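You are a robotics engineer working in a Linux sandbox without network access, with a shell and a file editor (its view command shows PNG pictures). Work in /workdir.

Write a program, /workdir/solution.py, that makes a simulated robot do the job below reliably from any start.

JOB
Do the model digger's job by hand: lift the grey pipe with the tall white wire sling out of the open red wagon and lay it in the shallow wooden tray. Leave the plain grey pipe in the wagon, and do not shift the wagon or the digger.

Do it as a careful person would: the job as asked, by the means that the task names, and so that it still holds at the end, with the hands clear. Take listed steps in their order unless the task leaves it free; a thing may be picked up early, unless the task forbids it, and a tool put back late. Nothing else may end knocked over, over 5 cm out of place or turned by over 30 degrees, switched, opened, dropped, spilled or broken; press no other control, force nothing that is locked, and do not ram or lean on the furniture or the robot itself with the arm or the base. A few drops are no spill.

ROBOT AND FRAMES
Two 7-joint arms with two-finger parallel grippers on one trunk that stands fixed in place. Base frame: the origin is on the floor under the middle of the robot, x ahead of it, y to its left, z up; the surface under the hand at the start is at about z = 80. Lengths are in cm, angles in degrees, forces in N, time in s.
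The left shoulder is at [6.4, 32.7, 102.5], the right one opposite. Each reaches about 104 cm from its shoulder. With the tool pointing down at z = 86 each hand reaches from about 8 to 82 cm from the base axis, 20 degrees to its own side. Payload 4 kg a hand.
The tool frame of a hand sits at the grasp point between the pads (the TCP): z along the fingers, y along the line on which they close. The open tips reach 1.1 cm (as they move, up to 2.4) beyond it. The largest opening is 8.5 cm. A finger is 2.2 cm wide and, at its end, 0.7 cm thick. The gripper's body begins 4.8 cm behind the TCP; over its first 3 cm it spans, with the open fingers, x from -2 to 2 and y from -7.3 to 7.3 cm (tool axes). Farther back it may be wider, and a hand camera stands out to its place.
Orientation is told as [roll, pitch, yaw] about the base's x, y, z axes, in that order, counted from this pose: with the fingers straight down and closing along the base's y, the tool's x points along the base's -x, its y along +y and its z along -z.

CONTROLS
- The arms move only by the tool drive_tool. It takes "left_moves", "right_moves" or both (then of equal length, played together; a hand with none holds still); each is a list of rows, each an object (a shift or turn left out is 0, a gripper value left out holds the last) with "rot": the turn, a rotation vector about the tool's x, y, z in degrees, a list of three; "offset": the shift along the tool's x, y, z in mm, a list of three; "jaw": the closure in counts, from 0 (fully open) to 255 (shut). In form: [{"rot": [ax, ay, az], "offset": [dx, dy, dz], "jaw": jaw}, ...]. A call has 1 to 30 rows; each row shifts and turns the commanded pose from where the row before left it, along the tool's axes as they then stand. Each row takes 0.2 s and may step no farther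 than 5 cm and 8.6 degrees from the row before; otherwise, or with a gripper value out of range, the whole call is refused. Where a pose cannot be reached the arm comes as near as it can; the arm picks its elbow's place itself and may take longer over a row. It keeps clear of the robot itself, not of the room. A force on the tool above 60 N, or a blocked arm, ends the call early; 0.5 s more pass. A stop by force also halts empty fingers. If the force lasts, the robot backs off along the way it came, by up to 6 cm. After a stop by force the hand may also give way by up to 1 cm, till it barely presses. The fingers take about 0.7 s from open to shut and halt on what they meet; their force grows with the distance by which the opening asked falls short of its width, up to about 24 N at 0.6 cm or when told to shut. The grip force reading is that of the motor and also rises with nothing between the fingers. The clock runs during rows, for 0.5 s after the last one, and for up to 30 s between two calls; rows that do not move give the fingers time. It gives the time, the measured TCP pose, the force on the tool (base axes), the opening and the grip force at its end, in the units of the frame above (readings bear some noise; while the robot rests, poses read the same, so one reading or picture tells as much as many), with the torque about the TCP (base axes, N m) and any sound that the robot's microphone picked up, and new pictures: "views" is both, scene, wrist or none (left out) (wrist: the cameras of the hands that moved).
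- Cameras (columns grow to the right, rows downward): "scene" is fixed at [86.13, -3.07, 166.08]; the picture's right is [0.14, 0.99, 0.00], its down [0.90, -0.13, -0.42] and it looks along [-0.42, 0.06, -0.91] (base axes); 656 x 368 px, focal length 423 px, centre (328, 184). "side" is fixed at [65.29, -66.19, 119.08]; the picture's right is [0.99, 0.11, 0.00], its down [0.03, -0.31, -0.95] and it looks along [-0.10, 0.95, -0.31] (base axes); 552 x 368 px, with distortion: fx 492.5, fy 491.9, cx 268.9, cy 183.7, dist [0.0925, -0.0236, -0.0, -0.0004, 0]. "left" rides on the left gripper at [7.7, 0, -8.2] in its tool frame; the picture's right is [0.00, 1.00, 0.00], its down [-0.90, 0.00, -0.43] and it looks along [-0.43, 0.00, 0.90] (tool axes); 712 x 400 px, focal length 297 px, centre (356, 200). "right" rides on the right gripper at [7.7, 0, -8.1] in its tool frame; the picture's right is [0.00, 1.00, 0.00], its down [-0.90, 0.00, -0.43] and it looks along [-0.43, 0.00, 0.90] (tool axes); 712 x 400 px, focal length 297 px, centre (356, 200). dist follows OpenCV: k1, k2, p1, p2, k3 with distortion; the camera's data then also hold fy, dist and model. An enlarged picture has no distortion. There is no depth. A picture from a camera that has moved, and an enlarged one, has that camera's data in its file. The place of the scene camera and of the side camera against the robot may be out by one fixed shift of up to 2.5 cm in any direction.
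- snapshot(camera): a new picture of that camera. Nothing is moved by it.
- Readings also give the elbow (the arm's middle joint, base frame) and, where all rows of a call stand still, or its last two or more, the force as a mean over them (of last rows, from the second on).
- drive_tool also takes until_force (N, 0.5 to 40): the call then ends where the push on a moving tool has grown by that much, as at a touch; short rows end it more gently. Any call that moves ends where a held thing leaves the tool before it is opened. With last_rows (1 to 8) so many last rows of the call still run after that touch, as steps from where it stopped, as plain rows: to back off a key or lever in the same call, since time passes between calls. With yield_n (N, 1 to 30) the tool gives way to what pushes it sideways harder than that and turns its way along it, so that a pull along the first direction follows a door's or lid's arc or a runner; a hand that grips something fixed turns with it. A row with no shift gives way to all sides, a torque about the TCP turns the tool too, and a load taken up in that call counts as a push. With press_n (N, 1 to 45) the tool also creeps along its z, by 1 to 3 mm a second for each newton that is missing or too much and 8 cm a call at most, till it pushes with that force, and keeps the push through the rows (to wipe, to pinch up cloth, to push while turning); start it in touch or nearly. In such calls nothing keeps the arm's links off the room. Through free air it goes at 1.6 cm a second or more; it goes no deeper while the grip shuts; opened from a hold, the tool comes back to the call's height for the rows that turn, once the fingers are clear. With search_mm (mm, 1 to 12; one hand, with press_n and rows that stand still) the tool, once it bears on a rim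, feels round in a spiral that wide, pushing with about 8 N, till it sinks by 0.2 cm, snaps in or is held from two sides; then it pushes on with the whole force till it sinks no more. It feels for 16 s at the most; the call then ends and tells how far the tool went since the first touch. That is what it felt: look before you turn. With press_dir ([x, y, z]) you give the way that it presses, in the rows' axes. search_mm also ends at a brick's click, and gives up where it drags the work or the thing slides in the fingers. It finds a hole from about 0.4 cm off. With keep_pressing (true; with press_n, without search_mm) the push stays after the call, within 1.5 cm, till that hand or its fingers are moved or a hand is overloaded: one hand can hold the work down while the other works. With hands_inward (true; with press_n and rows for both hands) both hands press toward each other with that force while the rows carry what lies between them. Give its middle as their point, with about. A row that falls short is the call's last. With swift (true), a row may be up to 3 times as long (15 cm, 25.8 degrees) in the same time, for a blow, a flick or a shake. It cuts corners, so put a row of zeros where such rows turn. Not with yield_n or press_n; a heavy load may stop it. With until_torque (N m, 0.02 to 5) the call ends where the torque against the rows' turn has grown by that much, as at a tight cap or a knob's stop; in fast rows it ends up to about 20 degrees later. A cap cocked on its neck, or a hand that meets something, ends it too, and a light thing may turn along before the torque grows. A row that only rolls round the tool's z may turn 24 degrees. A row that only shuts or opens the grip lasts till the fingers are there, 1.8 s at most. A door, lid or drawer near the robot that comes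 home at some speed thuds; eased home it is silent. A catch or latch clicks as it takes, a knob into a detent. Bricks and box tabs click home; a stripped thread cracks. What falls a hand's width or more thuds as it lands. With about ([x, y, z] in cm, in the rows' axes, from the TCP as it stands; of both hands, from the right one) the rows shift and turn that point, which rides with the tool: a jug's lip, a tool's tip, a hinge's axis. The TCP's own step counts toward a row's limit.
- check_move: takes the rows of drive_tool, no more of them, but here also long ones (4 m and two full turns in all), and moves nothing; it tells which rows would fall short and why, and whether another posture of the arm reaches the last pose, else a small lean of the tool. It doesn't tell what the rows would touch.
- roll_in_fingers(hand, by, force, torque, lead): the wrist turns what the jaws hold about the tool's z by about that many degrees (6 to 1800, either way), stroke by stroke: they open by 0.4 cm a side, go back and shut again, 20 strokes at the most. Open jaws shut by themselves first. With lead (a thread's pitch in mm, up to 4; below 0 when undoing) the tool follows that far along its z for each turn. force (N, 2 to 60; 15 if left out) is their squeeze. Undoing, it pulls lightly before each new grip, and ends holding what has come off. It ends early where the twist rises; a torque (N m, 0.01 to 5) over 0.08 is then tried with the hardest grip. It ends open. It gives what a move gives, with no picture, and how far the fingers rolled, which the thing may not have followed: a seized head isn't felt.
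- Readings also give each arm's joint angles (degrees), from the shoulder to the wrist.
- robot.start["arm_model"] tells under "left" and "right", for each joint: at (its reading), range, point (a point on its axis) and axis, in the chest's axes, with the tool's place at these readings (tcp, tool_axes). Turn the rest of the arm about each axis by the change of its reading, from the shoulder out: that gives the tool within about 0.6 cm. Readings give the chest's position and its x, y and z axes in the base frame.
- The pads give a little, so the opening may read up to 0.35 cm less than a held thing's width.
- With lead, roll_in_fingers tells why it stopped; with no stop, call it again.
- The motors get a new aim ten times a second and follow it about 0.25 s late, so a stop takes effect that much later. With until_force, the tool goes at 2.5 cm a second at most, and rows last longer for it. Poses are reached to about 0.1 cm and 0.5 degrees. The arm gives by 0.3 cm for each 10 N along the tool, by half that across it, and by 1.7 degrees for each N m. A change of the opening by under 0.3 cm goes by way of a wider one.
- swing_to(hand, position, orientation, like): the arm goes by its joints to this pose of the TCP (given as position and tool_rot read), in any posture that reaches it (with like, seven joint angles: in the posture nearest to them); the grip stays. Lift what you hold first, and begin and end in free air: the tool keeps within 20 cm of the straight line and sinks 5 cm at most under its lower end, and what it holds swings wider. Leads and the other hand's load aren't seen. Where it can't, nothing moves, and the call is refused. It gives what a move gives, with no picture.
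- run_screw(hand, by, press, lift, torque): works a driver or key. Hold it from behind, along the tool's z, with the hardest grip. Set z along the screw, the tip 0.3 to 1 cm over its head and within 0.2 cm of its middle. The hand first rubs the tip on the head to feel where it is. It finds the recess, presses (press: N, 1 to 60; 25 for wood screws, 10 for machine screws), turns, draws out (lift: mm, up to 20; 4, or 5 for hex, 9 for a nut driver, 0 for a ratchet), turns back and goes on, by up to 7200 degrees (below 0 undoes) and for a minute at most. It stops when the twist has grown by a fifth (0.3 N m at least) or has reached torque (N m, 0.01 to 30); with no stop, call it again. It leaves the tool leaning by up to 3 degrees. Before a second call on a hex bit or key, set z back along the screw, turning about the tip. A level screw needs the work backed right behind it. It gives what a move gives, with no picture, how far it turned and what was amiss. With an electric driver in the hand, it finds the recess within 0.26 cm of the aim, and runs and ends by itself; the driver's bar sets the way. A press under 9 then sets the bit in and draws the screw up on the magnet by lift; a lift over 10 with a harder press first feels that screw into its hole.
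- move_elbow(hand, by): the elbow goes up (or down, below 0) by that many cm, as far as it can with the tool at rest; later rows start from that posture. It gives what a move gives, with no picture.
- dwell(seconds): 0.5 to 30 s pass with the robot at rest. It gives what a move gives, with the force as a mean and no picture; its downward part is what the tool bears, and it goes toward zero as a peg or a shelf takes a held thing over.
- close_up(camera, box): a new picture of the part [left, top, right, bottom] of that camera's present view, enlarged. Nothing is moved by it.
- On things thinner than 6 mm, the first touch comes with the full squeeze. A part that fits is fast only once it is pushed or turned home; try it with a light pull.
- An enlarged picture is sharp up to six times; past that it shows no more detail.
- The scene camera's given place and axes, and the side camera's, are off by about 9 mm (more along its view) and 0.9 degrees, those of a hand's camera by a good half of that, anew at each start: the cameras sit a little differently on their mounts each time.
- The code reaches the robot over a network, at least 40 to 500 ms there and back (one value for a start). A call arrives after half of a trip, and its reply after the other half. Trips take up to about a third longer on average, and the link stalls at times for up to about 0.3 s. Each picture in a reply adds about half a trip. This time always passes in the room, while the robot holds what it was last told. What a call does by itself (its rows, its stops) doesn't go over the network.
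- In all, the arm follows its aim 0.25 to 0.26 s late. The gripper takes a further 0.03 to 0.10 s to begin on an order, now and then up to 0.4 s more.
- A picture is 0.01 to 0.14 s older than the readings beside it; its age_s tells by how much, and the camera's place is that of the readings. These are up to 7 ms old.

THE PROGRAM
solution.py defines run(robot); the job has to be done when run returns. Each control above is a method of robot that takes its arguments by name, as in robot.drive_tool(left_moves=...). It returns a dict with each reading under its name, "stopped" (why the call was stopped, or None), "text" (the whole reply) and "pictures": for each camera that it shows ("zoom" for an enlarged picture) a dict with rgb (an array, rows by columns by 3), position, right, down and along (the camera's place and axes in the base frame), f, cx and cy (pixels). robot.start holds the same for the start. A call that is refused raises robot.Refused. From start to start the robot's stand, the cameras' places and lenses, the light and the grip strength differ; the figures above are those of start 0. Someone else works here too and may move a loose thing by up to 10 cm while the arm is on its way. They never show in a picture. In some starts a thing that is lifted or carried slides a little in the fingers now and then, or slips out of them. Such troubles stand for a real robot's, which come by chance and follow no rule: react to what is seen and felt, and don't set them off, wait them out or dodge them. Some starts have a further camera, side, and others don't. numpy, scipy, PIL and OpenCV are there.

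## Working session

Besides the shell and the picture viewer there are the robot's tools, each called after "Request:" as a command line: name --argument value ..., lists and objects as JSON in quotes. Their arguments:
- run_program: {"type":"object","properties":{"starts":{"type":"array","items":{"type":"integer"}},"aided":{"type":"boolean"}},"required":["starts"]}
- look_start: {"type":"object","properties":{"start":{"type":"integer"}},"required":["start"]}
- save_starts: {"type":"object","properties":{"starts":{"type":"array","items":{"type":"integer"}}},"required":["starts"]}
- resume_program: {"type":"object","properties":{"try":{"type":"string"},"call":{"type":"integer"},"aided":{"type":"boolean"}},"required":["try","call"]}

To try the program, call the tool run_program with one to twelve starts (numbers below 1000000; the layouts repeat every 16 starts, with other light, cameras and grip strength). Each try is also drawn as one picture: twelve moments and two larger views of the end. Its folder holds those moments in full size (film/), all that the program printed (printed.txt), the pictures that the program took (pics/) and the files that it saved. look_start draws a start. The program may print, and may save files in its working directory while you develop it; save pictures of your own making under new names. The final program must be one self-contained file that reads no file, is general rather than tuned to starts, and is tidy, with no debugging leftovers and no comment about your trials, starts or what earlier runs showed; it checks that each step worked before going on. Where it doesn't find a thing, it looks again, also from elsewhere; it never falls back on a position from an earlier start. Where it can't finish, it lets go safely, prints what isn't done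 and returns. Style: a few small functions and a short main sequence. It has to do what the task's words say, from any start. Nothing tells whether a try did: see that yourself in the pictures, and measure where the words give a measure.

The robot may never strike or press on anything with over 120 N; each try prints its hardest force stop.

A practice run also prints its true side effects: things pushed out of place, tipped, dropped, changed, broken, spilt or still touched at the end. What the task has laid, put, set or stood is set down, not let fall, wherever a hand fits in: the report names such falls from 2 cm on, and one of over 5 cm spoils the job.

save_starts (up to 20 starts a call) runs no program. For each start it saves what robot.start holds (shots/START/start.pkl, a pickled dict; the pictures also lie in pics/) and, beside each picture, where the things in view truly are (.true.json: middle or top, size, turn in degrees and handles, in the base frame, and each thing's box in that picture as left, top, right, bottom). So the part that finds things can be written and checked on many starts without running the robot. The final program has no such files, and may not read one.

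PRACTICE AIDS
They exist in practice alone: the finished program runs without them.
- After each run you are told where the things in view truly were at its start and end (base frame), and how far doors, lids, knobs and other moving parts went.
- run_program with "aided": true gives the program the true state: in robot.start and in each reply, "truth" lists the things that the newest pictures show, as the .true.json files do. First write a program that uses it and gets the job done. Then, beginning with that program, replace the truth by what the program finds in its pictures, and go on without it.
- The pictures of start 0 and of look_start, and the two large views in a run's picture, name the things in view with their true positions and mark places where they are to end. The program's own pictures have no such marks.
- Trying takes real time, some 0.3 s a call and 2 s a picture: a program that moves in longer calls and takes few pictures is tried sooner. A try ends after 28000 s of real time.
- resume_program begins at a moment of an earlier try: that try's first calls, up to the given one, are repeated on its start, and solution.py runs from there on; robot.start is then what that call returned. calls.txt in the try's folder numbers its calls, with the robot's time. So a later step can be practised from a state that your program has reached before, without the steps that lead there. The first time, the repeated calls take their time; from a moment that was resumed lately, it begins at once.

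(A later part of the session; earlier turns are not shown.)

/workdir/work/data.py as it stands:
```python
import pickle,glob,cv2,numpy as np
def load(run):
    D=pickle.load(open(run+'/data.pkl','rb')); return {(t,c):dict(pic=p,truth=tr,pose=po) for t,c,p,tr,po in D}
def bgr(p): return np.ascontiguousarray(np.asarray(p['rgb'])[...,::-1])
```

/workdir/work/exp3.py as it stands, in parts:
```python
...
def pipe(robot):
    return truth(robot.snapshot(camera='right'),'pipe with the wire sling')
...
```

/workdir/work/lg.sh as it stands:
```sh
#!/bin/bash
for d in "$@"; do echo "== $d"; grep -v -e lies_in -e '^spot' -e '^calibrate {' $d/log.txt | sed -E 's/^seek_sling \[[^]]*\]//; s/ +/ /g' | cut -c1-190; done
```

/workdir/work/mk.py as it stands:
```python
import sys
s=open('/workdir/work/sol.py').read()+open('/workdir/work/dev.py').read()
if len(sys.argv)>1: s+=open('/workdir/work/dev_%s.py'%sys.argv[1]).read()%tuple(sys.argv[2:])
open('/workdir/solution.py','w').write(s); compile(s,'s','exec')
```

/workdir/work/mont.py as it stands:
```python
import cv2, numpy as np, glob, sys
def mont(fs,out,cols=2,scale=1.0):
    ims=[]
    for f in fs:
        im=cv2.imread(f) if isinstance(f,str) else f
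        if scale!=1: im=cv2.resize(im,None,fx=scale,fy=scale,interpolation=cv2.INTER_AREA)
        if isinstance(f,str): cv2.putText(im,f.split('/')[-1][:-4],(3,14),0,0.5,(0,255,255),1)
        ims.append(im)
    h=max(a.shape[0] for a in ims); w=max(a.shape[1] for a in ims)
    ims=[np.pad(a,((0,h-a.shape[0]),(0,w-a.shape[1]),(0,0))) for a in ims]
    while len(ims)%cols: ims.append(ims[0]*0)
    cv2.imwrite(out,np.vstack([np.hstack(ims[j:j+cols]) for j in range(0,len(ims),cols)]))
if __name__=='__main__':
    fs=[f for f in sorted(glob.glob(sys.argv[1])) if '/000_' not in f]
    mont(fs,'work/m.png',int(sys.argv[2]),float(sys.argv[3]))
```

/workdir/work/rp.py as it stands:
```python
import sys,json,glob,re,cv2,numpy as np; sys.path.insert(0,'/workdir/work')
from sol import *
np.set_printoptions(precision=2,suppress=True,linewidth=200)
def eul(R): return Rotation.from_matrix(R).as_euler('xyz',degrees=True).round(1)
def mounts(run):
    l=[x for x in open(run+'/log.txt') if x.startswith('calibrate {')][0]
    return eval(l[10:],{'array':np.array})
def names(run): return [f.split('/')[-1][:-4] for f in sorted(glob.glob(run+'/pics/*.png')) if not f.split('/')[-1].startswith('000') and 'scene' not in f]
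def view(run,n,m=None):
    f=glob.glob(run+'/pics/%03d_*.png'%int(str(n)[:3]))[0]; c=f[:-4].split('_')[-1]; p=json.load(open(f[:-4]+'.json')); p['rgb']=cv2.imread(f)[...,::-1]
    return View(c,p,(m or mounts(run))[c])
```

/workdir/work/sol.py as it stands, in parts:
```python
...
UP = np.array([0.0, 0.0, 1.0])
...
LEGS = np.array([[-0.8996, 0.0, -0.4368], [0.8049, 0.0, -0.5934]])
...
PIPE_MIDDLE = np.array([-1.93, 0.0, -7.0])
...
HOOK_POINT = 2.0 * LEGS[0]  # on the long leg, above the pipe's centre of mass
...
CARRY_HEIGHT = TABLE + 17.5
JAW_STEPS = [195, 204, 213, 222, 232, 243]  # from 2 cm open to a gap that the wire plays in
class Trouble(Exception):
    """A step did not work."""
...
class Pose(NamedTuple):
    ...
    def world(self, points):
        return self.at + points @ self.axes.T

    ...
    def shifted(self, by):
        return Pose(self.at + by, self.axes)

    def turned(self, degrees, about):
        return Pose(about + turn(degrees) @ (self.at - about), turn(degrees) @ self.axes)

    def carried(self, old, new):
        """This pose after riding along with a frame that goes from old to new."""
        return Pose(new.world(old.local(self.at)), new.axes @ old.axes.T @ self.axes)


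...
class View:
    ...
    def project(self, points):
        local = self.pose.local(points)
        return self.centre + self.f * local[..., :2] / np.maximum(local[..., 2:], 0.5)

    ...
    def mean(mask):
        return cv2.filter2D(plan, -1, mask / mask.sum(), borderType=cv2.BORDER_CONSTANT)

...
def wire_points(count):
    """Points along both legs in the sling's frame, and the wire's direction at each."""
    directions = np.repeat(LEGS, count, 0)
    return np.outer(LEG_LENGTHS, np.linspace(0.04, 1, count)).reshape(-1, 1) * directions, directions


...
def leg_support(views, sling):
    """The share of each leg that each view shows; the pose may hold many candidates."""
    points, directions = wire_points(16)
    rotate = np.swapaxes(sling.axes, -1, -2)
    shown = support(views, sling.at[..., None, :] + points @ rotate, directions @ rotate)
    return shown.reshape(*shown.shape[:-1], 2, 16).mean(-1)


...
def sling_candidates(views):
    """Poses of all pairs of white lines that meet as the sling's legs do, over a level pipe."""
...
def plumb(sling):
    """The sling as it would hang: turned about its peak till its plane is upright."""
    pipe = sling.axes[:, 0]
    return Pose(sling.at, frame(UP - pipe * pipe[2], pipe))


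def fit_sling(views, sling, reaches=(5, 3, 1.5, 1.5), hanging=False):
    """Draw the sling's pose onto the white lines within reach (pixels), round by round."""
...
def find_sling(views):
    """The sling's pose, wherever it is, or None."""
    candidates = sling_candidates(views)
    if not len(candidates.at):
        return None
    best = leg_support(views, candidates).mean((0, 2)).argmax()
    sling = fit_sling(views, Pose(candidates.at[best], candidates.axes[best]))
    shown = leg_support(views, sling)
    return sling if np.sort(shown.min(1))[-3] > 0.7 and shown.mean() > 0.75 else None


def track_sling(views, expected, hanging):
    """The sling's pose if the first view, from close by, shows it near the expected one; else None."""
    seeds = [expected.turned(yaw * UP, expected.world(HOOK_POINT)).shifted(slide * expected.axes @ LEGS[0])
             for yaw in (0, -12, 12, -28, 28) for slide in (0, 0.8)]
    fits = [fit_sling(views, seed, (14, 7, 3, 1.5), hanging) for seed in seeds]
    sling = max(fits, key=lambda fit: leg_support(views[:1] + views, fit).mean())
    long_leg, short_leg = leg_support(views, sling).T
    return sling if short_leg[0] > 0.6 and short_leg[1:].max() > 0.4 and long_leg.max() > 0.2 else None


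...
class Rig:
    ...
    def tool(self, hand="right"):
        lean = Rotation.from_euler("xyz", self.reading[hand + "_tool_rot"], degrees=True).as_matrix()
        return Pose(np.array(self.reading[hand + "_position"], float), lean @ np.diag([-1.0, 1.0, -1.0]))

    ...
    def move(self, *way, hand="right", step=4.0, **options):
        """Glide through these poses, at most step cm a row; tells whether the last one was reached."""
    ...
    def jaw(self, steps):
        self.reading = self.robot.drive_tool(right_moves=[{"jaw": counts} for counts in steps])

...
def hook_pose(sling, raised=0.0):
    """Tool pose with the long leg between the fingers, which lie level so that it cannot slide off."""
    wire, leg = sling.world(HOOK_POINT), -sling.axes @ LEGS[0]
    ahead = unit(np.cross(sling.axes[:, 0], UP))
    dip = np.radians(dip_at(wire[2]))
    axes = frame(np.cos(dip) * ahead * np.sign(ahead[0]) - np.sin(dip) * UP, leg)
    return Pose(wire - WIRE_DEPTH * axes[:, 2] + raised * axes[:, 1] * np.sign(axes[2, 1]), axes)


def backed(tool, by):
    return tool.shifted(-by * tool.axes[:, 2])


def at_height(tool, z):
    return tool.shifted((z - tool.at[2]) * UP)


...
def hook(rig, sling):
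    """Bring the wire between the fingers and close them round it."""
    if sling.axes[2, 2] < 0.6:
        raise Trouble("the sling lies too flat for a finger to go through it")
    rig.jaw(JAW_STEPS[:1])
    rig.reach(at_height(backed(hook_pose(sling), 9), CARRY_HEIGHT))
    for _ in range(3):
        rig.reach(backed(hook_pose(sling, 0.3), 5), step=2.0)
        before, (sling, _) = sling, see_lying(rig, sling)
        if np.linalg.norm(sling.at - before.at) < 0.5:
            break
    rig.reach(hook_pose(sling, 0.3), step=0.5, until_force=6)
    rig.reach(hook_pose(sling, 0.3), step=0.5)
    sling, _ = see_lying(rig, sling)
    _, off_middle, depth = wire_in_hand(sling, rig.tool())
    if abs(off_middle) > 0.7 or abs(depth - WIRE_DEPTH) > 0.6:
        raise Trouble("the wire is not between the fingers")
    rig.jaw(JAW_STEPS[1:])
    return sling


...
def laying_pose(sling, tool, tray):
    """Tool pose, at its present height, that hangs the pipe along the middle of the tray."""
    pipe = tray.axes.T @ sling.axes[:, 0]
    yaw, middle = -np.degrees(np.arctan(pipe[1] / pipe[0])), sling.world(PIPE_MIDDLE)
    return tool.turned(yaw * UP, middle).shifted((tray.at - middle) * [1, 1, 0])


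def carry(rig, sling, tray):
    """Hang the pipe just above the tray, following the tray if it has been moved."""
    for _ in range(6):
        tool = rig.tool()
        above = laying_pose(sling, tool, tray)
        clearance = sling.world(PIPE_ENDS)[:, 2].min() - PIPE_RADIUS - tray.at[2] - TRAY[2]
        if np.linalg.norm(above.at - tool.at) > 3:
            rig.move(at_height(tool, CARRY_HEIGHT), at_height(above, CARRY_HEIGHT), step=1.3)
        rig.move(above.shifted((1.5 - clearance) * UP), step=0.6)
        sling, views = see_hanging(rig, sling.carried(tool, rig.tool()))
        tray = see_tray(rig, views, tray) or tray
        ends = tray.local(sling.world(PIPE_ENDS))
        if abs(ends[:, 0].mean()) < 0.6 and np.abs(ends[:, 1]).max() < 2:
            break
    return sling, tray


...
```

```bash
cd /workdir && cat > work/t9.py <<'EOF'
from rp import *
import sol
from mont import mont
r='runs/021_start27'; N=names(r); print(N[:12])
V=[view(r,n) for n in N[:6]]; s=find_sling(V); s=track_sling([view(r,n) for n in N[6:8]],s,False)
W=[view(r,n) for n in N[8:10]]
ims=[np.ascontiguousarray(v.rgb[...,::-1]) for v in W]
for yaw in (0,-12,12,-28,28):
  for slide in (0,.8):
    f=fit_sling(W,s.turned(yaw*UP,s.world(HOOK_POINT)).shifted(slide*s.axes@LEGS[0]),(14,7,3,1.5))
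    print(yaw,slide,f.at,eul(f.axes),leg_support(W,f).ravel(),'%.3f'%leg_support(W[:1]+W,f).mean())
    if (yaw,slide) in ((0,0),(12,0)):
      for v,im in zip(W,ims):
        for p in v.project(f.world(wire_points(10)[0])): cv2.circle(im,tuple(np.round(p).astype(int).tolist()),2,(0,255,0) if yaw==0 else (255,0,255),-1)
f=fit_sling(W,s); print('narrow',f.at,eul(f.axes),leg_support(W,f).ravel())
mont(ims+[np.ascontiguousarray(v.rgb[...,::-1]) for v in V[1:3]],'work/m.png',2,1)
EOF
python work/t9.py
```

```text
['003_left', '007_right', '010_right', '012_right', '015_right', '017_left', '022_right', '023_left', '027_right', '028_left', '035_left', '039_right']
0 0 [79.13  4.62 93.33] [ 1.5 -0.3 90.2] [0.65 0.94 0.69 0.96] 0.807
0 0.8 [79.46  4.13 92.93] [ 3.   1.2 87.9] [0.65 0.05 0.69 0.94] 0.505
-12 0 [79.13  4.61 93.33] [ 1.5 -0.3 90.2] [0.66 0.94 0.69 0.96] 0.806
-12 0.8 [79.13  4.63 93.33] [ 1.5 -0.2 90.1] [0.65 0.97 0.69 0.96] 0.814
12 0 [79.23  4.72 93.18] [-14.1   0.3 103.1] [0.85 0.94 0.58 0.95] 0.853
12 0.8 [80.59  2.47 92.06] [-10.6   0.1 100.6] [0.97 0.03 0.75 0.76] 0.586
-28 0 [80.19  4.21 92.9 ] [ 2.6  7.8 56. ] [0.47 0.48 0.27 0.94] 0.521
-28 0.8 [80.22  4.26 92.85] [ 1.5  9.4 54.8] [0.41 0.94 0.21 0.97] 0.645
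28 0 [78.93  4.88 93.29] [ 20.3  -0.6 120.8] [0.85 0.06 0.58 0.08] 0.414
28 0.8 [80.74  2.24 91.94] [ 17.2  -0.7 113.3] [0.95 0.11 0.77 0.22] 0.518
narrow [79.12  4.62 93.33] [ 1.4 -0.3 90.1] [0.66 0.96 0.69 0.96]
```

View /workdir/work/m.png

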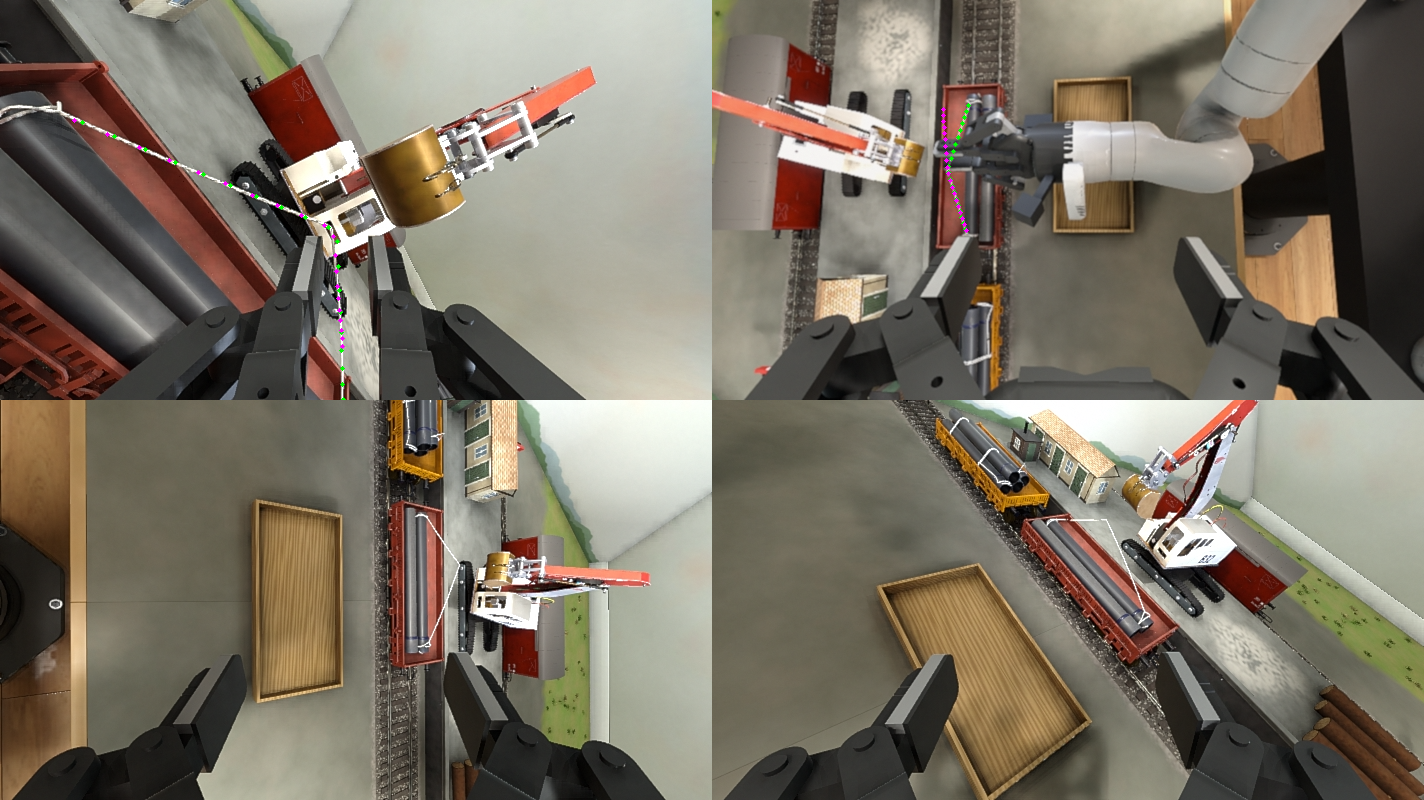

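```bash
cd /workdir && python - <<'EOF'
p='/workdir/work/sol.py'
s=open(p).read()
def rep(a,b):
    global s
    assert s.count(a)==1,(s.count(a),a)
    s=s.replace(a,b)
rep('''    sling = max(fits, key=lambda fit: leg_support(views[:1] + views, fit).mean())
''','''    sling = max(fits, key=lambda fit: leg_support(views[:1] + views, fit).mean()
                - 0.35 * Rotation.from_matrix(fit.axes @ expected.axes.T).magnitude())
''')
open(p,'w').write(s)
EOF
cat > work/t10.py <<'EOF'
from rp import *
import pickle
from multiprocessing import Pool
rows=[]
for i in range(36):
    st=pickle.load(open(f'shots/{i}/start.pkl','rb'))
    rows.append([np.percentile(np.asarray(st['pictures'][c]['rgb']).min(2)[:200],60) for c in ('left','right')])
rows=np.array(rows); print('bright',np.percentile(rows,[0,10,50,90,100],axis=0).T,'27',rows[27],'31',rows[31],'argmax',rows.argmax(0),'argmin',rows.argmin(0))
def job(a):
    r,gain,blur=a; V=[view(r,n) for n in names(r)[:6]]
    for v in V:
        x=v.rgb.astype(np.float32)*gain
        if blur: x=cv2.GaussianBlur(x,(0,0),blur)
        v.rgb=np.clip(x+np.random.randn(*x.shape)*2,0,255).astype(np.uint8)
    C=sling_candidates(V)
    if not len(C.at): return a,'none'
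    sc=leg_support(V,C).mean((0,2)); b=sc.argmax(); s=fit_sling(V,Pose(C.at[b],C.axes[b])); sh=leg_support(V,s); far=np.linalg.norm(C.at-s.at,axis=1)>2
    return a,s.at,np.sort(sh.min(1))[-3].round(2),sh.mean().round(2),sc[far].max().round(2) if far.any() else 0
J=[(f'runs/021_start{s}',g,b) for s in (27,31) for g,b in ((1,0),(1.2,0),(1,.7),(1.2,.7),(1,1.),(.6,.7))]
with Pool(4) as P:
    for x in P.map(job,J): print(x[0][0][-2:],x[0][1:],*x[1:])
EOF
python work/t10.py
```

```text
bright [[ 46.  54.  66.  84.  87.]
 [ 52.  56.  68.  88. 119.]] 27 [83. 79.] 31 [87. 79.] argmax [31 18] argmin [20 23]
27 (1, 0) [79.14  4.66 93.3 ] 0.81 0.86 0.49
27 (1.2, 0) [79.15  4.65 93.3 ] 0.66 0.75 0.69
27 (1, 0.7) [79.14  4.67 93.29] 0.72 0.79 0.63
27 (1.2, 0.7) [79.14  4.68 93.29] 0.63 0.76 0.71
27 (1, 1.0) [79.15  4.68 93.27] 0.65 0.72 0.57
27 (0.6, 0.7) [79.14  4.68 93.29] 0.67 0.75 0.62
31 (1, 0) [79.12  4.72 93.19] 0.86 0.85 0.37
31 (1.2, 0) [79.12  4.72 93.2 ] 0.84 0.84 0.61
31 (1, 0.7) [79.13  4.72 93.18] 0.79 0.8 0.67
31 (1.2, 0.7) [79.13  4.71 93.18] 0.8 0.81 0.62
31 (1, 1.0) [79.13  4.71 93.18] 0.73 0.76 0.61
31 (0.6, 0.7) [79.14  4.71 93.18] 0.76 0.77 0.62
```

```bash
cd /workdir && python - <<'EOF'
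p='/workdir/work/sol.py'
s=open(p).read()
def rep(a,b):
    global s
    assert s.count(a)==1,(s.count(a),a)
    s=s.replace(a,b)
rep('''    shown = leg_support(views, sling)
    return sling if np.sort(shown.min(1))[-3] > 0.7 and shown.mean() > 0.75 else None
''','''    shown = leg_support(views, sling)
    least = 0.6 if sling.axes[2, 2] > 0.9 else 0.75  # bright edges can pass for a leaning sling
    return sling if shown.mean() > least and np.sort(shown.min(1))[-3] > least - 0.05 else None
''')
rep('''    long_leg, short_leg = leg_support(views, sling).T
    return sling if short_leg[0] > 0.6 and short_leg[1:].max() > 0.4 and long_leg.max() > 0.2 else None
''','''    shown = leg_support(views, sling)
    return sling if (shown[0] > [0.25, 0.45]).all() and shown[1:].mean() > 0.35 else None
''')
open(p,'w').write(s)
EOF
python work/t7.py | grep -e fp -e None | cut -c1-120 | grep -v lifted
cat > work/dev_off.py <<'EOF'

# ---- dev: first lay goes to a wrong place (test harness only)
OFF=np.array(%s,float)
_lay=lay; _done=[]
def lay(rig,sling,tray):
    if not _done:
        _done.append(1); tray=tray.shifted(OFF); t0=rig.tool(); rig.move(laying_pose(sling,t0,tray),step=.6); sling=sling.carried(t0,rig.tool())
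    return _lay(rig,sling,tray)
EOF
python work/mk.py off '[0,2.6,0]'
```

```text
     fp [None, None, None]
     fp [None, None, None]
     fp [None, None, None]
     fp [None, None, None]
     fp [None, None, None]
     fp [None, None, None]
```

Request:
run_program --starts '[27]' --aided true

```text
start 27: the program ran to its end; ended at 139 s after 80 calls; force stops 0; side effects: none; picture: runs/022_start27/film.png
truly, at the start (base frame, cm): pipe with the wire sling middle [78.9, 2.7, 89.2], turned -90.0 degrees; pipe tray top [61.0, 0.0, 80.3], turned -90.0 degrees; pipe tray middle [61.0, 0.0, 81.0], turned -90.0 degrees; lifting hook middle [80.8, 4.3, 98.3], turned to -0.0 degrees (shut 0.0, open 70.0); bucket link middle [82.0, 4.1, 101.2], turned to 0.0 degrees (shut 0.0, open 80.0); tied bundle of pipes middle [77.7, 33.4, 87.2], turned -90.0 degrees; red wagon coupling loop middle [79.4, -12.1, 83.3], turned to -0.0 degrees (shut 0.0, open 50.0); grey pipe middle [76.5, 2.9, 86.3], turned -90.0 degrees
truly, at the end (base frame, cm): pipe with the wire sling middle [61.0, -0.5, 84.4], turned -91.0 degrees; pipe tray top [61.0, 0.0, 80.3], turned -90.0 degrees; pipe tray middle [61.0, 0.0, 81.0], turned -90.0 degrees; grey pipe middle [76.5, 2.9, 86.3], turned -90.0 degrees; bucket link middle [82.0, 4.1, 101.2], turned to 0.0 degrees (shut 0.0, open 80.0); bucket rocker middle [83.2, 3.8, 101.9], turned to -0.0 degrees (shut 0.0, open 80.0); lifting hook middle [80.8, 4.3, 98.3], turned to -0.0 degrees (shut 0.0, open 70.0); digger coupler middle [82.7, 3.9, 99.6], turned to -0.0 degrees (shut 0.0, open 22.0); servo push rod middle [85.0, 1.8, 104.2], turned to 0.0 degrees (shut 0.0, open 80.0); digger stick middle [87.1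, 2.7, 105.3], turned to -0.0 degrees (shut 0.0, open 28.0); brown digger bucket middle [83.1, 3.8, 96.9], turned -117.0 degrees; red wagon middle [79.4, 2.5, 84.0], turned -90.0 degrees; servo horn middle [87.1, 1.4, 106.1], turned to -0.0 degrees (shut 0.0, open 80.0); red wagon second wheelset middle [79.4, -3.8, 82.3], turned to 0.0 degrees (shut 0.0, open 360.0); red wagon first wheelset middle [79.4, -9.1, 82.3], turned to 0.0 degrees (shut 0.0, open 360.0); red wagon third wheelset middle [79.4, 8.6, 82.3], turned to 0.0 degrees (shut 0.0, open 360.0)
truly, parts that move: lifting hook turns from 0 (shut) to 70 (open) degrees: -0 at the start, -0 to -0 on the way, -0 at the end; bucket link turns from 0 (shut) to 80 (open) degrees: 0 at the start, 0 to 0 on the way, 0 at the end; red wagon coupling loop turns from 0 (shut) to 50 (open) degrees: -0 at the start, -0 to -0 on the way, -0 at the end; yellow wagon second wheelset turns from 0 (shut) to 360 (open) degrees: -0 at the start, -0 to -0 on the way, -0 at the end; bucket rocker turns from 0 (shut) to 80 (open) degrees: -0 at the start, -0 to -0 on the way, -0 at the end; digger coupler turns from 0 (shut) to 22 (open) degrees: -0 at the start, -0 to -0 on the way, -0 at the end; yellow wagon coupling loop turns from 0 (shut) to 50 (open) degrees: -0 at the start, -0 to -0 on the way, -0 at the end; yellow wagon first wheelset turns from 0 (shut) to 360 (open) degrees: -0 at the start, -0 to -0 on the way, -0 at the end
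Done: the slung pipe lies in the tray.
```

```bash
cd /workdir && work/lg.sh runs/022_start27 | sed -E 's/ e\[.*//'; grep lies_in runs/022_start27/log.txt
```

```text
== runs/022_start27
matches 1921
find_sling [0.72 0.81 0.82 0.84 0.9 1. ] 0.87
survey [79.16 4.59 93.29][ 1.5 -0. 89.8] [61.13 -0.06 80.04][ 0. 0. 90.] 
[ 1.5 -0.5 89.8] t=37.5 mid[79. 2.57 89.32] wire[-0.32 6.1 ] pk 2.00 sup[0.84 0.92 1. 1. ] [([78.9, 2.7, 89.2], 90.0, 0)]
[ 1.6 0.1 89.5] t=43.3 mid[78.99 2.59 89.33] wire[-0.23 1.11] pk 2.09 sup[0.73 0.97 0.71 1. ] [([78.9, 2.7, 89.2], 90.0, 0)]
[ 0. -1.4 87.1] t=51.4 mid[75.05 2.62 94.34] wire[0.02 1.17] pk 1.92 sup[0.73 0.89 0.66 1. ] [([74.8, 2.9, 94.3], 90.0, 2)]
[-0. -3.1 92. ] t=61.1 mid[61.1 -0.01 87.98] wire[0.15 1. ] pk 2.03 sup[0.65 0.82 0.74 1. ] [([61.2, 0.1, 87.7], 91.0, 3)]
see_tray [61.13 -0.06 80.04][ 0. 0. 90.] 
MOVE SHORT right [60.1 2.37 87.93] [ 0.19 -0.07 0.43] stopped in row 21 (right hand): the force on the tool changed by as much as was asked; the commanded pose now lies on the row's line, as
look_round 
[ 3.1 -6.2 85.9] t=80.8 mid[61.36 2.01 85.35] wire[1.01 1.22] pk 1.79 sup[0.52 0.64 0.67 0.85] [([61.3, 2.5, 85.3], 87.0, 5)]
[ 3.1 -4.7 86. ] t=83.9 mid[61.38 2.33 85.42] wire[-0.12 1.15] pk 2.23 sup[0.56 0.94 0.76 0.89] [([61.3, 2.5, 85.3], 87.0, 5)]
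[ 3. -4.2 85.9] t=92.1 mid[61.38 2.38 85.41] wire[-6.97 10.23] pk -1.05 sup[0.77 0.66 1. 0.85] [([61.3, 2.5, 85.3], 87.0, 5)]
see_tray [61.13 -0.06 80.04][ 0. 0. 90.] 
[ 3.8 -4.7 85.8] t=97.4 mid[61.34 2.31 85.38] wire[-0.26 6.1 ] pk 1.82 sup[0.96 0.85 1. 0.97] [([61.3, 2.5, 85.3], 87.0, 5)]
[ 3.7 -4.8 85.8] t=103.3 mid[61.33 2.29 85.41] wire[-0.2 1.07] pk 1.92 sup[0.66 0.88 0.69 1. ] [([61.3, 2.5, 85.3], 87.0, 5)]
[ 0. -7.2 85.2] t=113.5 mid[57.52 2.38 94.33] wire[0.12 0.97] pk 1.79 sup[0.67 0.82 0.76 1. ] [([57.5, 2.5, 94.1], 84.0, 7)]
[ 0. -6.9 88.3] t=120.2 mid[61.1 -0.9 88.54] wire[0.14 1.03] pk 1.21 sup[0.61 0.94 0.65 0.98] [([61.0, -0.6, 88.4], 90.0, 7)]
see_tray [61.13 -0.06 80.04][ 0. 0. 90.] 
[ 3.2 -0.5 87.8] t=130.2 mid[61.04 -0.71 84.6 ] wire[0.24 1.05] pk 1.44 sup[0.61 0.81 0.74 0.89] [([61.0, -0.5, 84.4], 89.0, 0)]
[ 2.5 1.1 87.9] t=138.6 mid[61.06 -0.52 84.63] wire[-8.15 9.94] pk -2.98 sup[0.63 0.74 0.95 0.86] [([61.0, -0.5, 84.4], 89.0, 0)]
see_tray [61.13 -0.06 80.04][ 0. 0. 90.] 
lies_in False 
lies_in True 
```

```bash
cd /workdir && python - <<'EOF'
p='/workdir/work/sol.py'
s=open(p).read()
def rep(a,b):
    global s
    assert s.count(a)==1,(s.count(a),a)
    s=s.replace(a,b)
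rep('''    yaw, middle = -np.degrees(np.arctan(pipe[1] / pipe[0])), sling.world(PIPE_MIDDLE)
''','''    yaw = -np.degrees(np.arctan(pipe[1] / pipe[0]))
    middle = sling.world(PIPE_MIDDLE * [1, 1, 0.3])  # a tilted pipe levels out about this point
''')
rep('abs(ends[:, 0].mean()) < 0.6','abs(ends[:, 0].mean()) < 0.8')
rep('''    if sling.axes[2, 2] < 0.6:
        raise Trouble("the sling lies too flat for a finger to go through it")
    rig.jaw(JAW_STEPS[:1])
''','''    rig.jaw(JAW_STEPS[:1])
''')
rep('''    wire, leg = sling.world(HOOK_POINT), -sling.axes @ LEGS[0]
''','''    if sling.axes[2, 2] < 0.6:
        raise Trouble("the sling lies too flat for a finger to go through it")
    wire, leg = sling.world(HOOK_POINT), -sling.axes @ LEGS[0]
''')
open(p,'w').write(s)
EOF
cp work/sol.py solution.py; python -m pyflakes solution.py 2>&1 | head; awk 'length>110' solution.py | wc -l; wc -l solution.py; sed -n '/^# -* the steps/,$p' solution.py
```

```text
python3.13: No module named pyflakes
2
675 solution.py
# ---------------------------------------------------------------- the steps

def spot(rig):
    """Rough poses of the wagon and the tray, from the scene camera or else from the hands."""
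    wagon = tray = None
    for camera in ("scene", "right", "left"):
        if not (wagon and tray):
            if camera != "scene":
                rig.aim(camera, rig.first_tool[camera].at + [-4, 0, 10], np.array([70, 0, TABLE]), [0, 1, 0])
            views = rig.look(camera)
            wagon = wagon or find_box(views, red, WAGON, 0.2)
            tray = tray or find_box(views, wood, TRAY, 0.4)
    if not (wagon and tray):
        raise Trouble("the red wagon or the tray is not to be seen")
    return wagon, tray


def survey(rig, wagon, tray):
    """Poses of the sling and the tray, seen from several sides; the left hand ends over the tray."""
    # Offsets from the wagon's foot: along the track to the left, toward the robot, up.
    stations = [((0, 32, 38), (0, 9, 3), 0), ((-13, 27, 30), (0, 6, 6), 60),
                ((13, 25, 27), (0, 4, 7), 0), ((5, 23, 23), (0, 2, 8), 35)]
    for shift in (0, -10, 10):
        centre = wagon.shifted(wagon.axes @ [shift, 0.8 * abs(shift), 0.3 * abs(shift)])
        rig.aim("left", tray.at + [-12, 34 + shift, 40], tray.at + [10, 0, 4], [-0.5, -1, 0])
        views = rig.look("left")
        rig.jaw([0])
        for eye, target, roll in stations:
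            top = turn([roll, 0, 0]) @ wagon.axes[:, 0]
            rig.aim("right", centre.world(np.array(eye)), centre.world(np.array(target)), top)
            views += rig.look("right")
        rig.aim("left", tray.at + [2, 13, 47], tray.at + [6, 9, 4], [0, -1, 0])
        views += rig.look("left")
        mounts = calibrate(views + [rig.first_view["left"], rig.first_view["right"]], wagon)
        sling, found = find_sling(views), find_tray(views)
        if mounts and sling and found:
            rig.mounts.update(mounts)
            return sling, found
    raise Trouble("the sling or the tray is not to be seen")


def dip_at(height):
    """How far the fingers must point down at this height for the knuckles to clear the tray's rim."""
    return np.clip(7 * (TABLE + 8.5 - height), 0, 25)


def hook_pose(sling, raised=0.0):
    """Tool pose with the long leg between the fingers, which lie level so that it cannot slide off."""
    if sling.axes[2, 2] < 0.6:
        raise Trouble("the sling lies too flat for a finger to go through it")
    wire, leg = sling.world(HOOK_POINT), -sling.axes @ LEGS[0]
    ahead = unit(np.cross(sling.axes[:, 0], UP))
    dip = np.radians(dip_at(wire[2]))
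    axes = frame(np.cos(dip) * ahead * np.sign(ahead[0]) - np.sin(dip) * UP, leg)
    return Pose(wire - WIRE_DEPTH * axes[:, 2] + raised * axes[:, 1] * np.sign(axes[2, 1]), axes)


def backed(tool, by):
    return tool.shifted(-by * tool.axes[:, 2])


def at_height(tool, z):
    return tool.shifted((z - tool.at[2]) * UP)


def wire_in_hand(sling, tool):
    """Where the long leg crosses the middle of the fingers, in the tool's frame."""
    peak, leg = tool.local(sling.at), sling.axes @ LEGS[0] @ tool.axes
    return peak - leg * peak[0] / leg[0]


def look_round(rig, target):
    """Views of the target from two more places of the left hand, which then goes back."""
    parked, views = rig.tool("left"), []
    for shift in ((-16, 18, 0), (4, 18, 0)):
        rig.aim("left", parked.at + shift, target, [0, -1, 0])
        views += rig.look("left")
    rig.move(parked, hand="left")
    return views


def seek_sling(rig, expected, hanging):
    """The sling's pose, near the expected one or else anywhere, or None; and the hands' views."""
    views = rig.look("right", "left")
    sling = track_sling(views, expected, hanging)
    if not sling:
        others = look_round(rig, expected.world(PIPE_MIDDLE))
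        views = rig.look("right", "left")
        sling = track_sling(views + others, expected, hanging) or find_sling(views + others)
    return sling, views


def see_lying(rig, expected):
    sling, views = seek_sling(rig, expected, hanging=False)
    if not sling:
        raise Trouble("the sling is not to be seen")
    return sling, views


def see_hanging(rig, expected):
    """A sling that shows nowhere counts as still hanging, so that it is set down and not dropped."""
    sling, views = seek_sling(rig, plumb(expected), hanging=True)
    if not sling:
        print("The sling is not to be seen; it will be set down before the fingers open.")
        return plumb(expected), views
    _, off_middle, depth = wire_in_hand(sling, rig.tool())
    if abs(off_middle) > 1.2 or abs(depth) > 3:
        raise Trouble("the sling is not on the finger")
    return sling, views


def see_tray(rig, views, last):
    """The tray's pose, or None; where it has hardly moved, the last pose stands."""
    tray = find_tray(views, last) or find_tray(views + look_round(rig, last.at), last)
    if tray and np.abs(tray.world(PIPE_ENDS) - last.world(PIPE_ENDS)).max() < 0.5:
        return last
    return tray


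def hook(rig, sling):
    """Bring the wire between the fingers and close them round it."""
    rig.jaw(JAW_STEPS[:1])
    rig.reach(at_height(backed(hook_pose(sling), 9), CARRY_HEIGHT))
    for _ in range(3):
        rig.reach(backed(hook_pose(sling, 0.3), 5), step=2.0)
        before, (sling, _) = sling, see_lying(rig, sling)
        if np.linalg.norm(sling.at - before.at) < 0.5:
            break
    rig.reach(hook_pose(sling, 0.3), step=0.5, until_force=6)
    rig.reach(hook_pose(sling, 0.3), step=0.5)
    sling, _ = see_lying(rig, sling)
    _, off_middle, depth = wire_in_hand(sling, rig.tool())
    if abs(off_middle) > 0.7 or abs(depth - WIRE_DEPTH) > 0.6:
        raise Trouble("the wire is not between the fingers")
    rig.jaw(JAW_STEPS[1:])
    return sling


def lift(rig, sling):
    """Rise clear of the plain pipe, then draw back over it and from under the bucket."""
    tool = rig.tool()
    way = [backed(tool, back).shifted(rise * UP) for back, rise in ((-0.15, 0.5), (-0.1, 1.6), (0.35, 2.7), (2, 4))]
    rig.move(*way, at_height(backed(hook_pose(plumb(at_height(sling, CARRY_HEIGHT))), 4), CARRY_HEIGHT), step=0.5)
    return see_hanging(rig, sling.carried(tool, rig.tool()))[0]


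def laying_pose(sling, tool, tray):
    """Tool pose, at its present height, that hangs the pipe along the middle of the tray."""
    pipe = tray.axes.T @ sling.axes[:, 0]
    yaw = -np.degrees(np.arctan(pipe[1] / pipe[0]))
    middle = sling.world(PIPE_MIDDLE * [1, 1, 0.3])  # a tilted pipe levels out about this point
    return tool.turned(yaw * UP, middle).shifted((tray.at - middle) * [1, 1, 0])


def carry(rig, sling, tray):
    """Hang the pipe just above the tray, following the tray if it has been moved."""
    for _ in range(6):
        tool = rig.tool()
        above = laying_pose(sling, tool, tray)
        clearance = sling.world(PIPE_ENDS)[:, 2].min() - PIPE_RADIUS - tray.at[2] - TRAY[2]
        if np.linalg.norm(above.at - tool.at) > 3:
            rig.move(at_height(tool, CARRY_HEIGHT), at_height(above, CARRY_HEIGHT), step=1.3)
        rig.move(above.shifted((1.5 - clearance) * UP), step=0.6)
        sling, views = see_hanging(rig, sling.carried(tool, rig.tool()))
        tray = see_tray(rig, views, tray) or tray
        ends = tray.local(sling.world(PIPE_ENDS))
        if abs(ends[:, 0].mean()) < 0.8 and np.abs(ends[:, 1]).max() < 2:
            break
    return sling, tray


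def lay(rig, sling, tray):
    """Lower the pipe onto the tray's floor, then open till the wire is free of both fingers."""
    tool = laying_pose(sling, rig.tool(), tray)
    sling = sling.carried(rig.tool(), tool)
    drop = sling.world(PIPE_MIDDLE)[2] - PIPE_RADIUS - TRAY_FLOOR - tray.at[2]
    wire = tool.world(wire_in_hand(sling, tool))
    tool = tool.turned(dip_at(wire[2] - drop) * unit(np.cross(UP, tool.axes[:, 2])), wire)
    rig.move(tool.shifted((0.4 - drop) * UP), step=0.25, until_force=5)
    rig.jaw(JAW_STEPS[-2::-1])
    rig.move(rig.tool().shifted(-0.5 * UP), step=0.25, until_force=5)
    sling = sling.shifted(-drop * UP)
    for _ in range(4):
        sling, _ = see_lying(rig, sling)
        tool = rig.tool()
        off_middle = wire_in_hand(sling, tool)[1]
        if abs(off_middle) < 0.45:
            return sling
        rig.move(tool.shifted(off_middle * tool.axes[:, 1]), step=0.25, until_force=5)
    raise Trouble("the wire does not come free of the fingers")


def withdraw(rig):
    """Draw the open fingers straight out of the sling, then rise."""
    rig.jaw(JAW_STEPS[:1])
    rig.move(backed(rig.tool(), 5), step=0.5, until_force=5)
    tool = backed(rig.tool(), 3)
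    rig.move(tool, at_height(tool, CARRY_HEIGHT), step=2.0)


def transfer(rig, sling, tray):
    """One go at the job; returns the sling's and the tray's poses as seen with the hand clear."""
    try:
        sling = hook(rig, sling)
        sling = lift(rig, sling)
        sling, tray = carry(rig, sling, tray)
        sling = lay(rig, sling, tray)
    finally:
        withdraw(rig)
    sling, views = see_lying(rig, sling)
    tray = see_tray(rig, views, tray)
    if not tray:
        raise Trouble("the tray is not to be seen")
    return sling, tray


def run(robot):
    rig = Rig(robot)
    try:
        wagon, tray = spot(rig)
        sling, tray = survey(rig, wagon, tray)
        for _ in range(4):
            try:
                sling, tray = transfer(rig, sling, tray)
            except Trouble as trouble:
                print(f"Looking again: {trouble}.")
                sling, tray = survey(rig, wagon, tray)
            if lies_in(sling, tray):
                print("Done: the slung pipe lies in the tray.")
                return
        print("Not done: the slung pipe does not lie in the tray.")
    except (Trouble, robot.Refused) as trouble:
        print(f"Not done: the slung pipe is not known to lie in the tray, as {trouble}.")
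```

```bash
cd /workdir && python - <<'EOF'
p='/workdir/work/sol.py'
s=open(p).read()
def rep(a,b):
    global s
    assert s.count(a)==1,(s.count(a),a)
    s=s.replace(a,b)
rep('''    way = [backed(tool, back).shifted(rise * UP) for back, rise in ((-0.15, 0.5), (-0.1, 1.6), (0.35, 2.7), (2, 4))]
    rig.move(*way, at_height(backed(hook_pose(plumb(at_height(sling, CARRY_HEIGHT))), 4), CARRY_HEIGHT), step=0.5)
''','''    arc = [backed(tool, back).shifted(rise * UP)
           for back, rise in ((-0.15, 0.5), (-0.1, 1.6), (0.35, 2.7), (2, 4))]
    level = hook_pose(plumb(at_height(sling, CARRY_HEIGHT)))
    rig.move(*arc, at_height(backed(level, 4), CARRY_HEIGHT), step=0.5)
''')
open(p,'w').write(s)
EOF
cp work/sol.py solution.py; python -c "
import ast,re
s=open('/workdir/solution.py').read(); t=ast.parse(s)
names=[n.name for n in ast.walk(t) if isinstance(n,(ast.FunctionDef,ast.ClassDef))]+[x.id for n in t.body if isinstance(n,ast.Assign) for y in n.targets for x in ast.walk(y) if isinstance(x,ast.Name)]
print('unused',[n for n in names if len(re.findall(r'\b'+n+r'\b',s))<2])"; grep -n -i -e 'open(' -e truth -e log\\b solution.py; md5sum solution.py
```

```text
unused ['run']
f2943cdba88add95318906c2dca1c419  solution.py
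```

Request:
run_program --starts '[1040]'

```text
start 1040: the program ran to its end; ended at 99 s after 41 calls; force stops 0; side effects: none; picture: runs/023_start1040/film.png
truly, at the start (base frame, cm): pipe with the wire sling middle [78.9, 7.7, 89.2], turned -90.0 degrees; pipe tray top [61.0, 5.0, 80.3], turned -90.0 degrees; tied bundle of pipes middle [77.7, 38.3, 87.2], turned -90.0 degrees; lifting hook middle [80.8, 9.3, 98.3], turned to -0.0 degrees (shut 0.0, open 70.0); yellow wagon middle [79.4, 37.8, 84.0], turned -90.0 degrees; pipe tray middle [61.0, 5.0, 81.0], turned -90.0 degrees; yellow wagon coupling loop middle [79.4, 23.1, 83.3], turned to -0.0 degrees (shut 0.0, open 50.0); bucket link middle [82.0, 9.0, 101.2], turned to 0.0 degrees (shut 0.0, open 80.0); yellow wagon second wheelset middle [79.4, 31.5, 82.3], turned to -0.0 degrees (shut 0.0, open 360.0); yellow wagon first wheelset middle [79.4, 26.2, 82.3], turned to -0.0 degrees (shut 0.0, open 360.0); pipe with the small wire loop middle [81.3, 39.5, 87.1], turned -90.0 degrees; digger coupler middle [82.7, 8.9, 99.6], turned to -0.0 degrees (shut 0.0, open 22.0); bucket rocker middle [83.2, 8.7, 101.9], turned to -0.0 degrees (shut 0.0, open 80.0); brown digger bucket middle [83.1, 8.7, 96.9], turned -117.0 degrees; red wagon fourth wheelset middle [79.4, 18.8, 82.3], turned to 0.0 degrees (shut 0.0, open 360.0); grey pipe middle [76.5, 7.9, 86.3], turned -90.0 degrees
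truly, at the end (base frame, cm): pipe with the wire sling middle [61.0, 5.0, 84.4], turned -92.0 degrees; pipe tray top [61.0, 5.0, 80.3], turned -90.0 degrees; pipe tray middle [61.0, 5.0, 81.0], turned -90.0 degrees; bucket link middle [82.0, 9.0, 101.2], turned to 0.0 degrees (shut 0.0, open 80.0); grey pipe middle [76.5, 7.9, 86.3], turned -90.0 degrees; bucket rocker middle [83.2, 8.7, 101.9], turned to -0.0 degrees (shut 0.0, open 80.0); lifting hook middle [80.8, 9.3, 98.3], turned to -0.0 degrees (shut 0.0, open 70.0); digger coupler middle [82.7, 8.9, 99.6], turned to -0.0 degrees (shut 0.0, open 22.0); servo push rod middle [85.1, 6.8, 104.2], turned to 0.0 degrees (shut 0.0, open 80.0); digger stick middle [87.1, 7.7, 105.3], turned to -0.0 degrees (shut 0.0, open 28.0); brown digger bucket middle [83.1, 8.7, 96.9], turned -117.0 degrees; servo horn middle [87.1, 6.4, 106.1], turned to -0.0 degrees (shut 0.0, open 80.0); red wagon middle [79.4, 7.5, 84.0], turned -90.0 degrees; red wagon second wheelset middle [79.4, 1.2, 82.3], turned to 0.0 degrees (shut 0.0, open 360.0); red wagon first wheelset middle [79.4, -4.1, 82.3], turned to 0.0 degrees (shut 0.0, open 360.0); red wagon third wheelset middle [79.4, 13.6, 82.3], turned to 0.0 degrees (shut 0.0, open 360.0)
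truly, parts that move: lifting hook turns from 0 (shut) to 70 (open) degrees: -0 at the start, -0 to -0 on the way, -0 at the end; yellow wagon coupling loop turns from 0 (shut) to 50 (open) degrees: -0 at the start, -0 to -0 on the way, -0 at the end; bucket link turns from 0 (shut) to 80 (open) degrees: 0 at the start, 0 to 0 on the way, 0 at the end; yellow wagon second wheelset turns from 0 (shut) to 360 (open) degrees: -0 at the start, -0 to -0 on the way, -0 at the end; yellow wagon first wheelset turns from 0 (shut) to 360 (open) degrees: -0 at the start, -0 to -0 on the way, -0 at the end; digger coupler turns from 0 (shut) to 22 (open) degrees: -0 at the start, -0 to -0 on the way, -0 at the end; bucket rocker turns from 0 (shut) to 80 (open) degrees: -0 at the start, -0 to -0 on the way, -0 at the end; red wagon fourth wheelset turns from 0 (shut) to 360 (open) degrees: 0 at the start, 0 to 0 on the way, 0 at the end
Done: the slung pipe lies in the tray.
```

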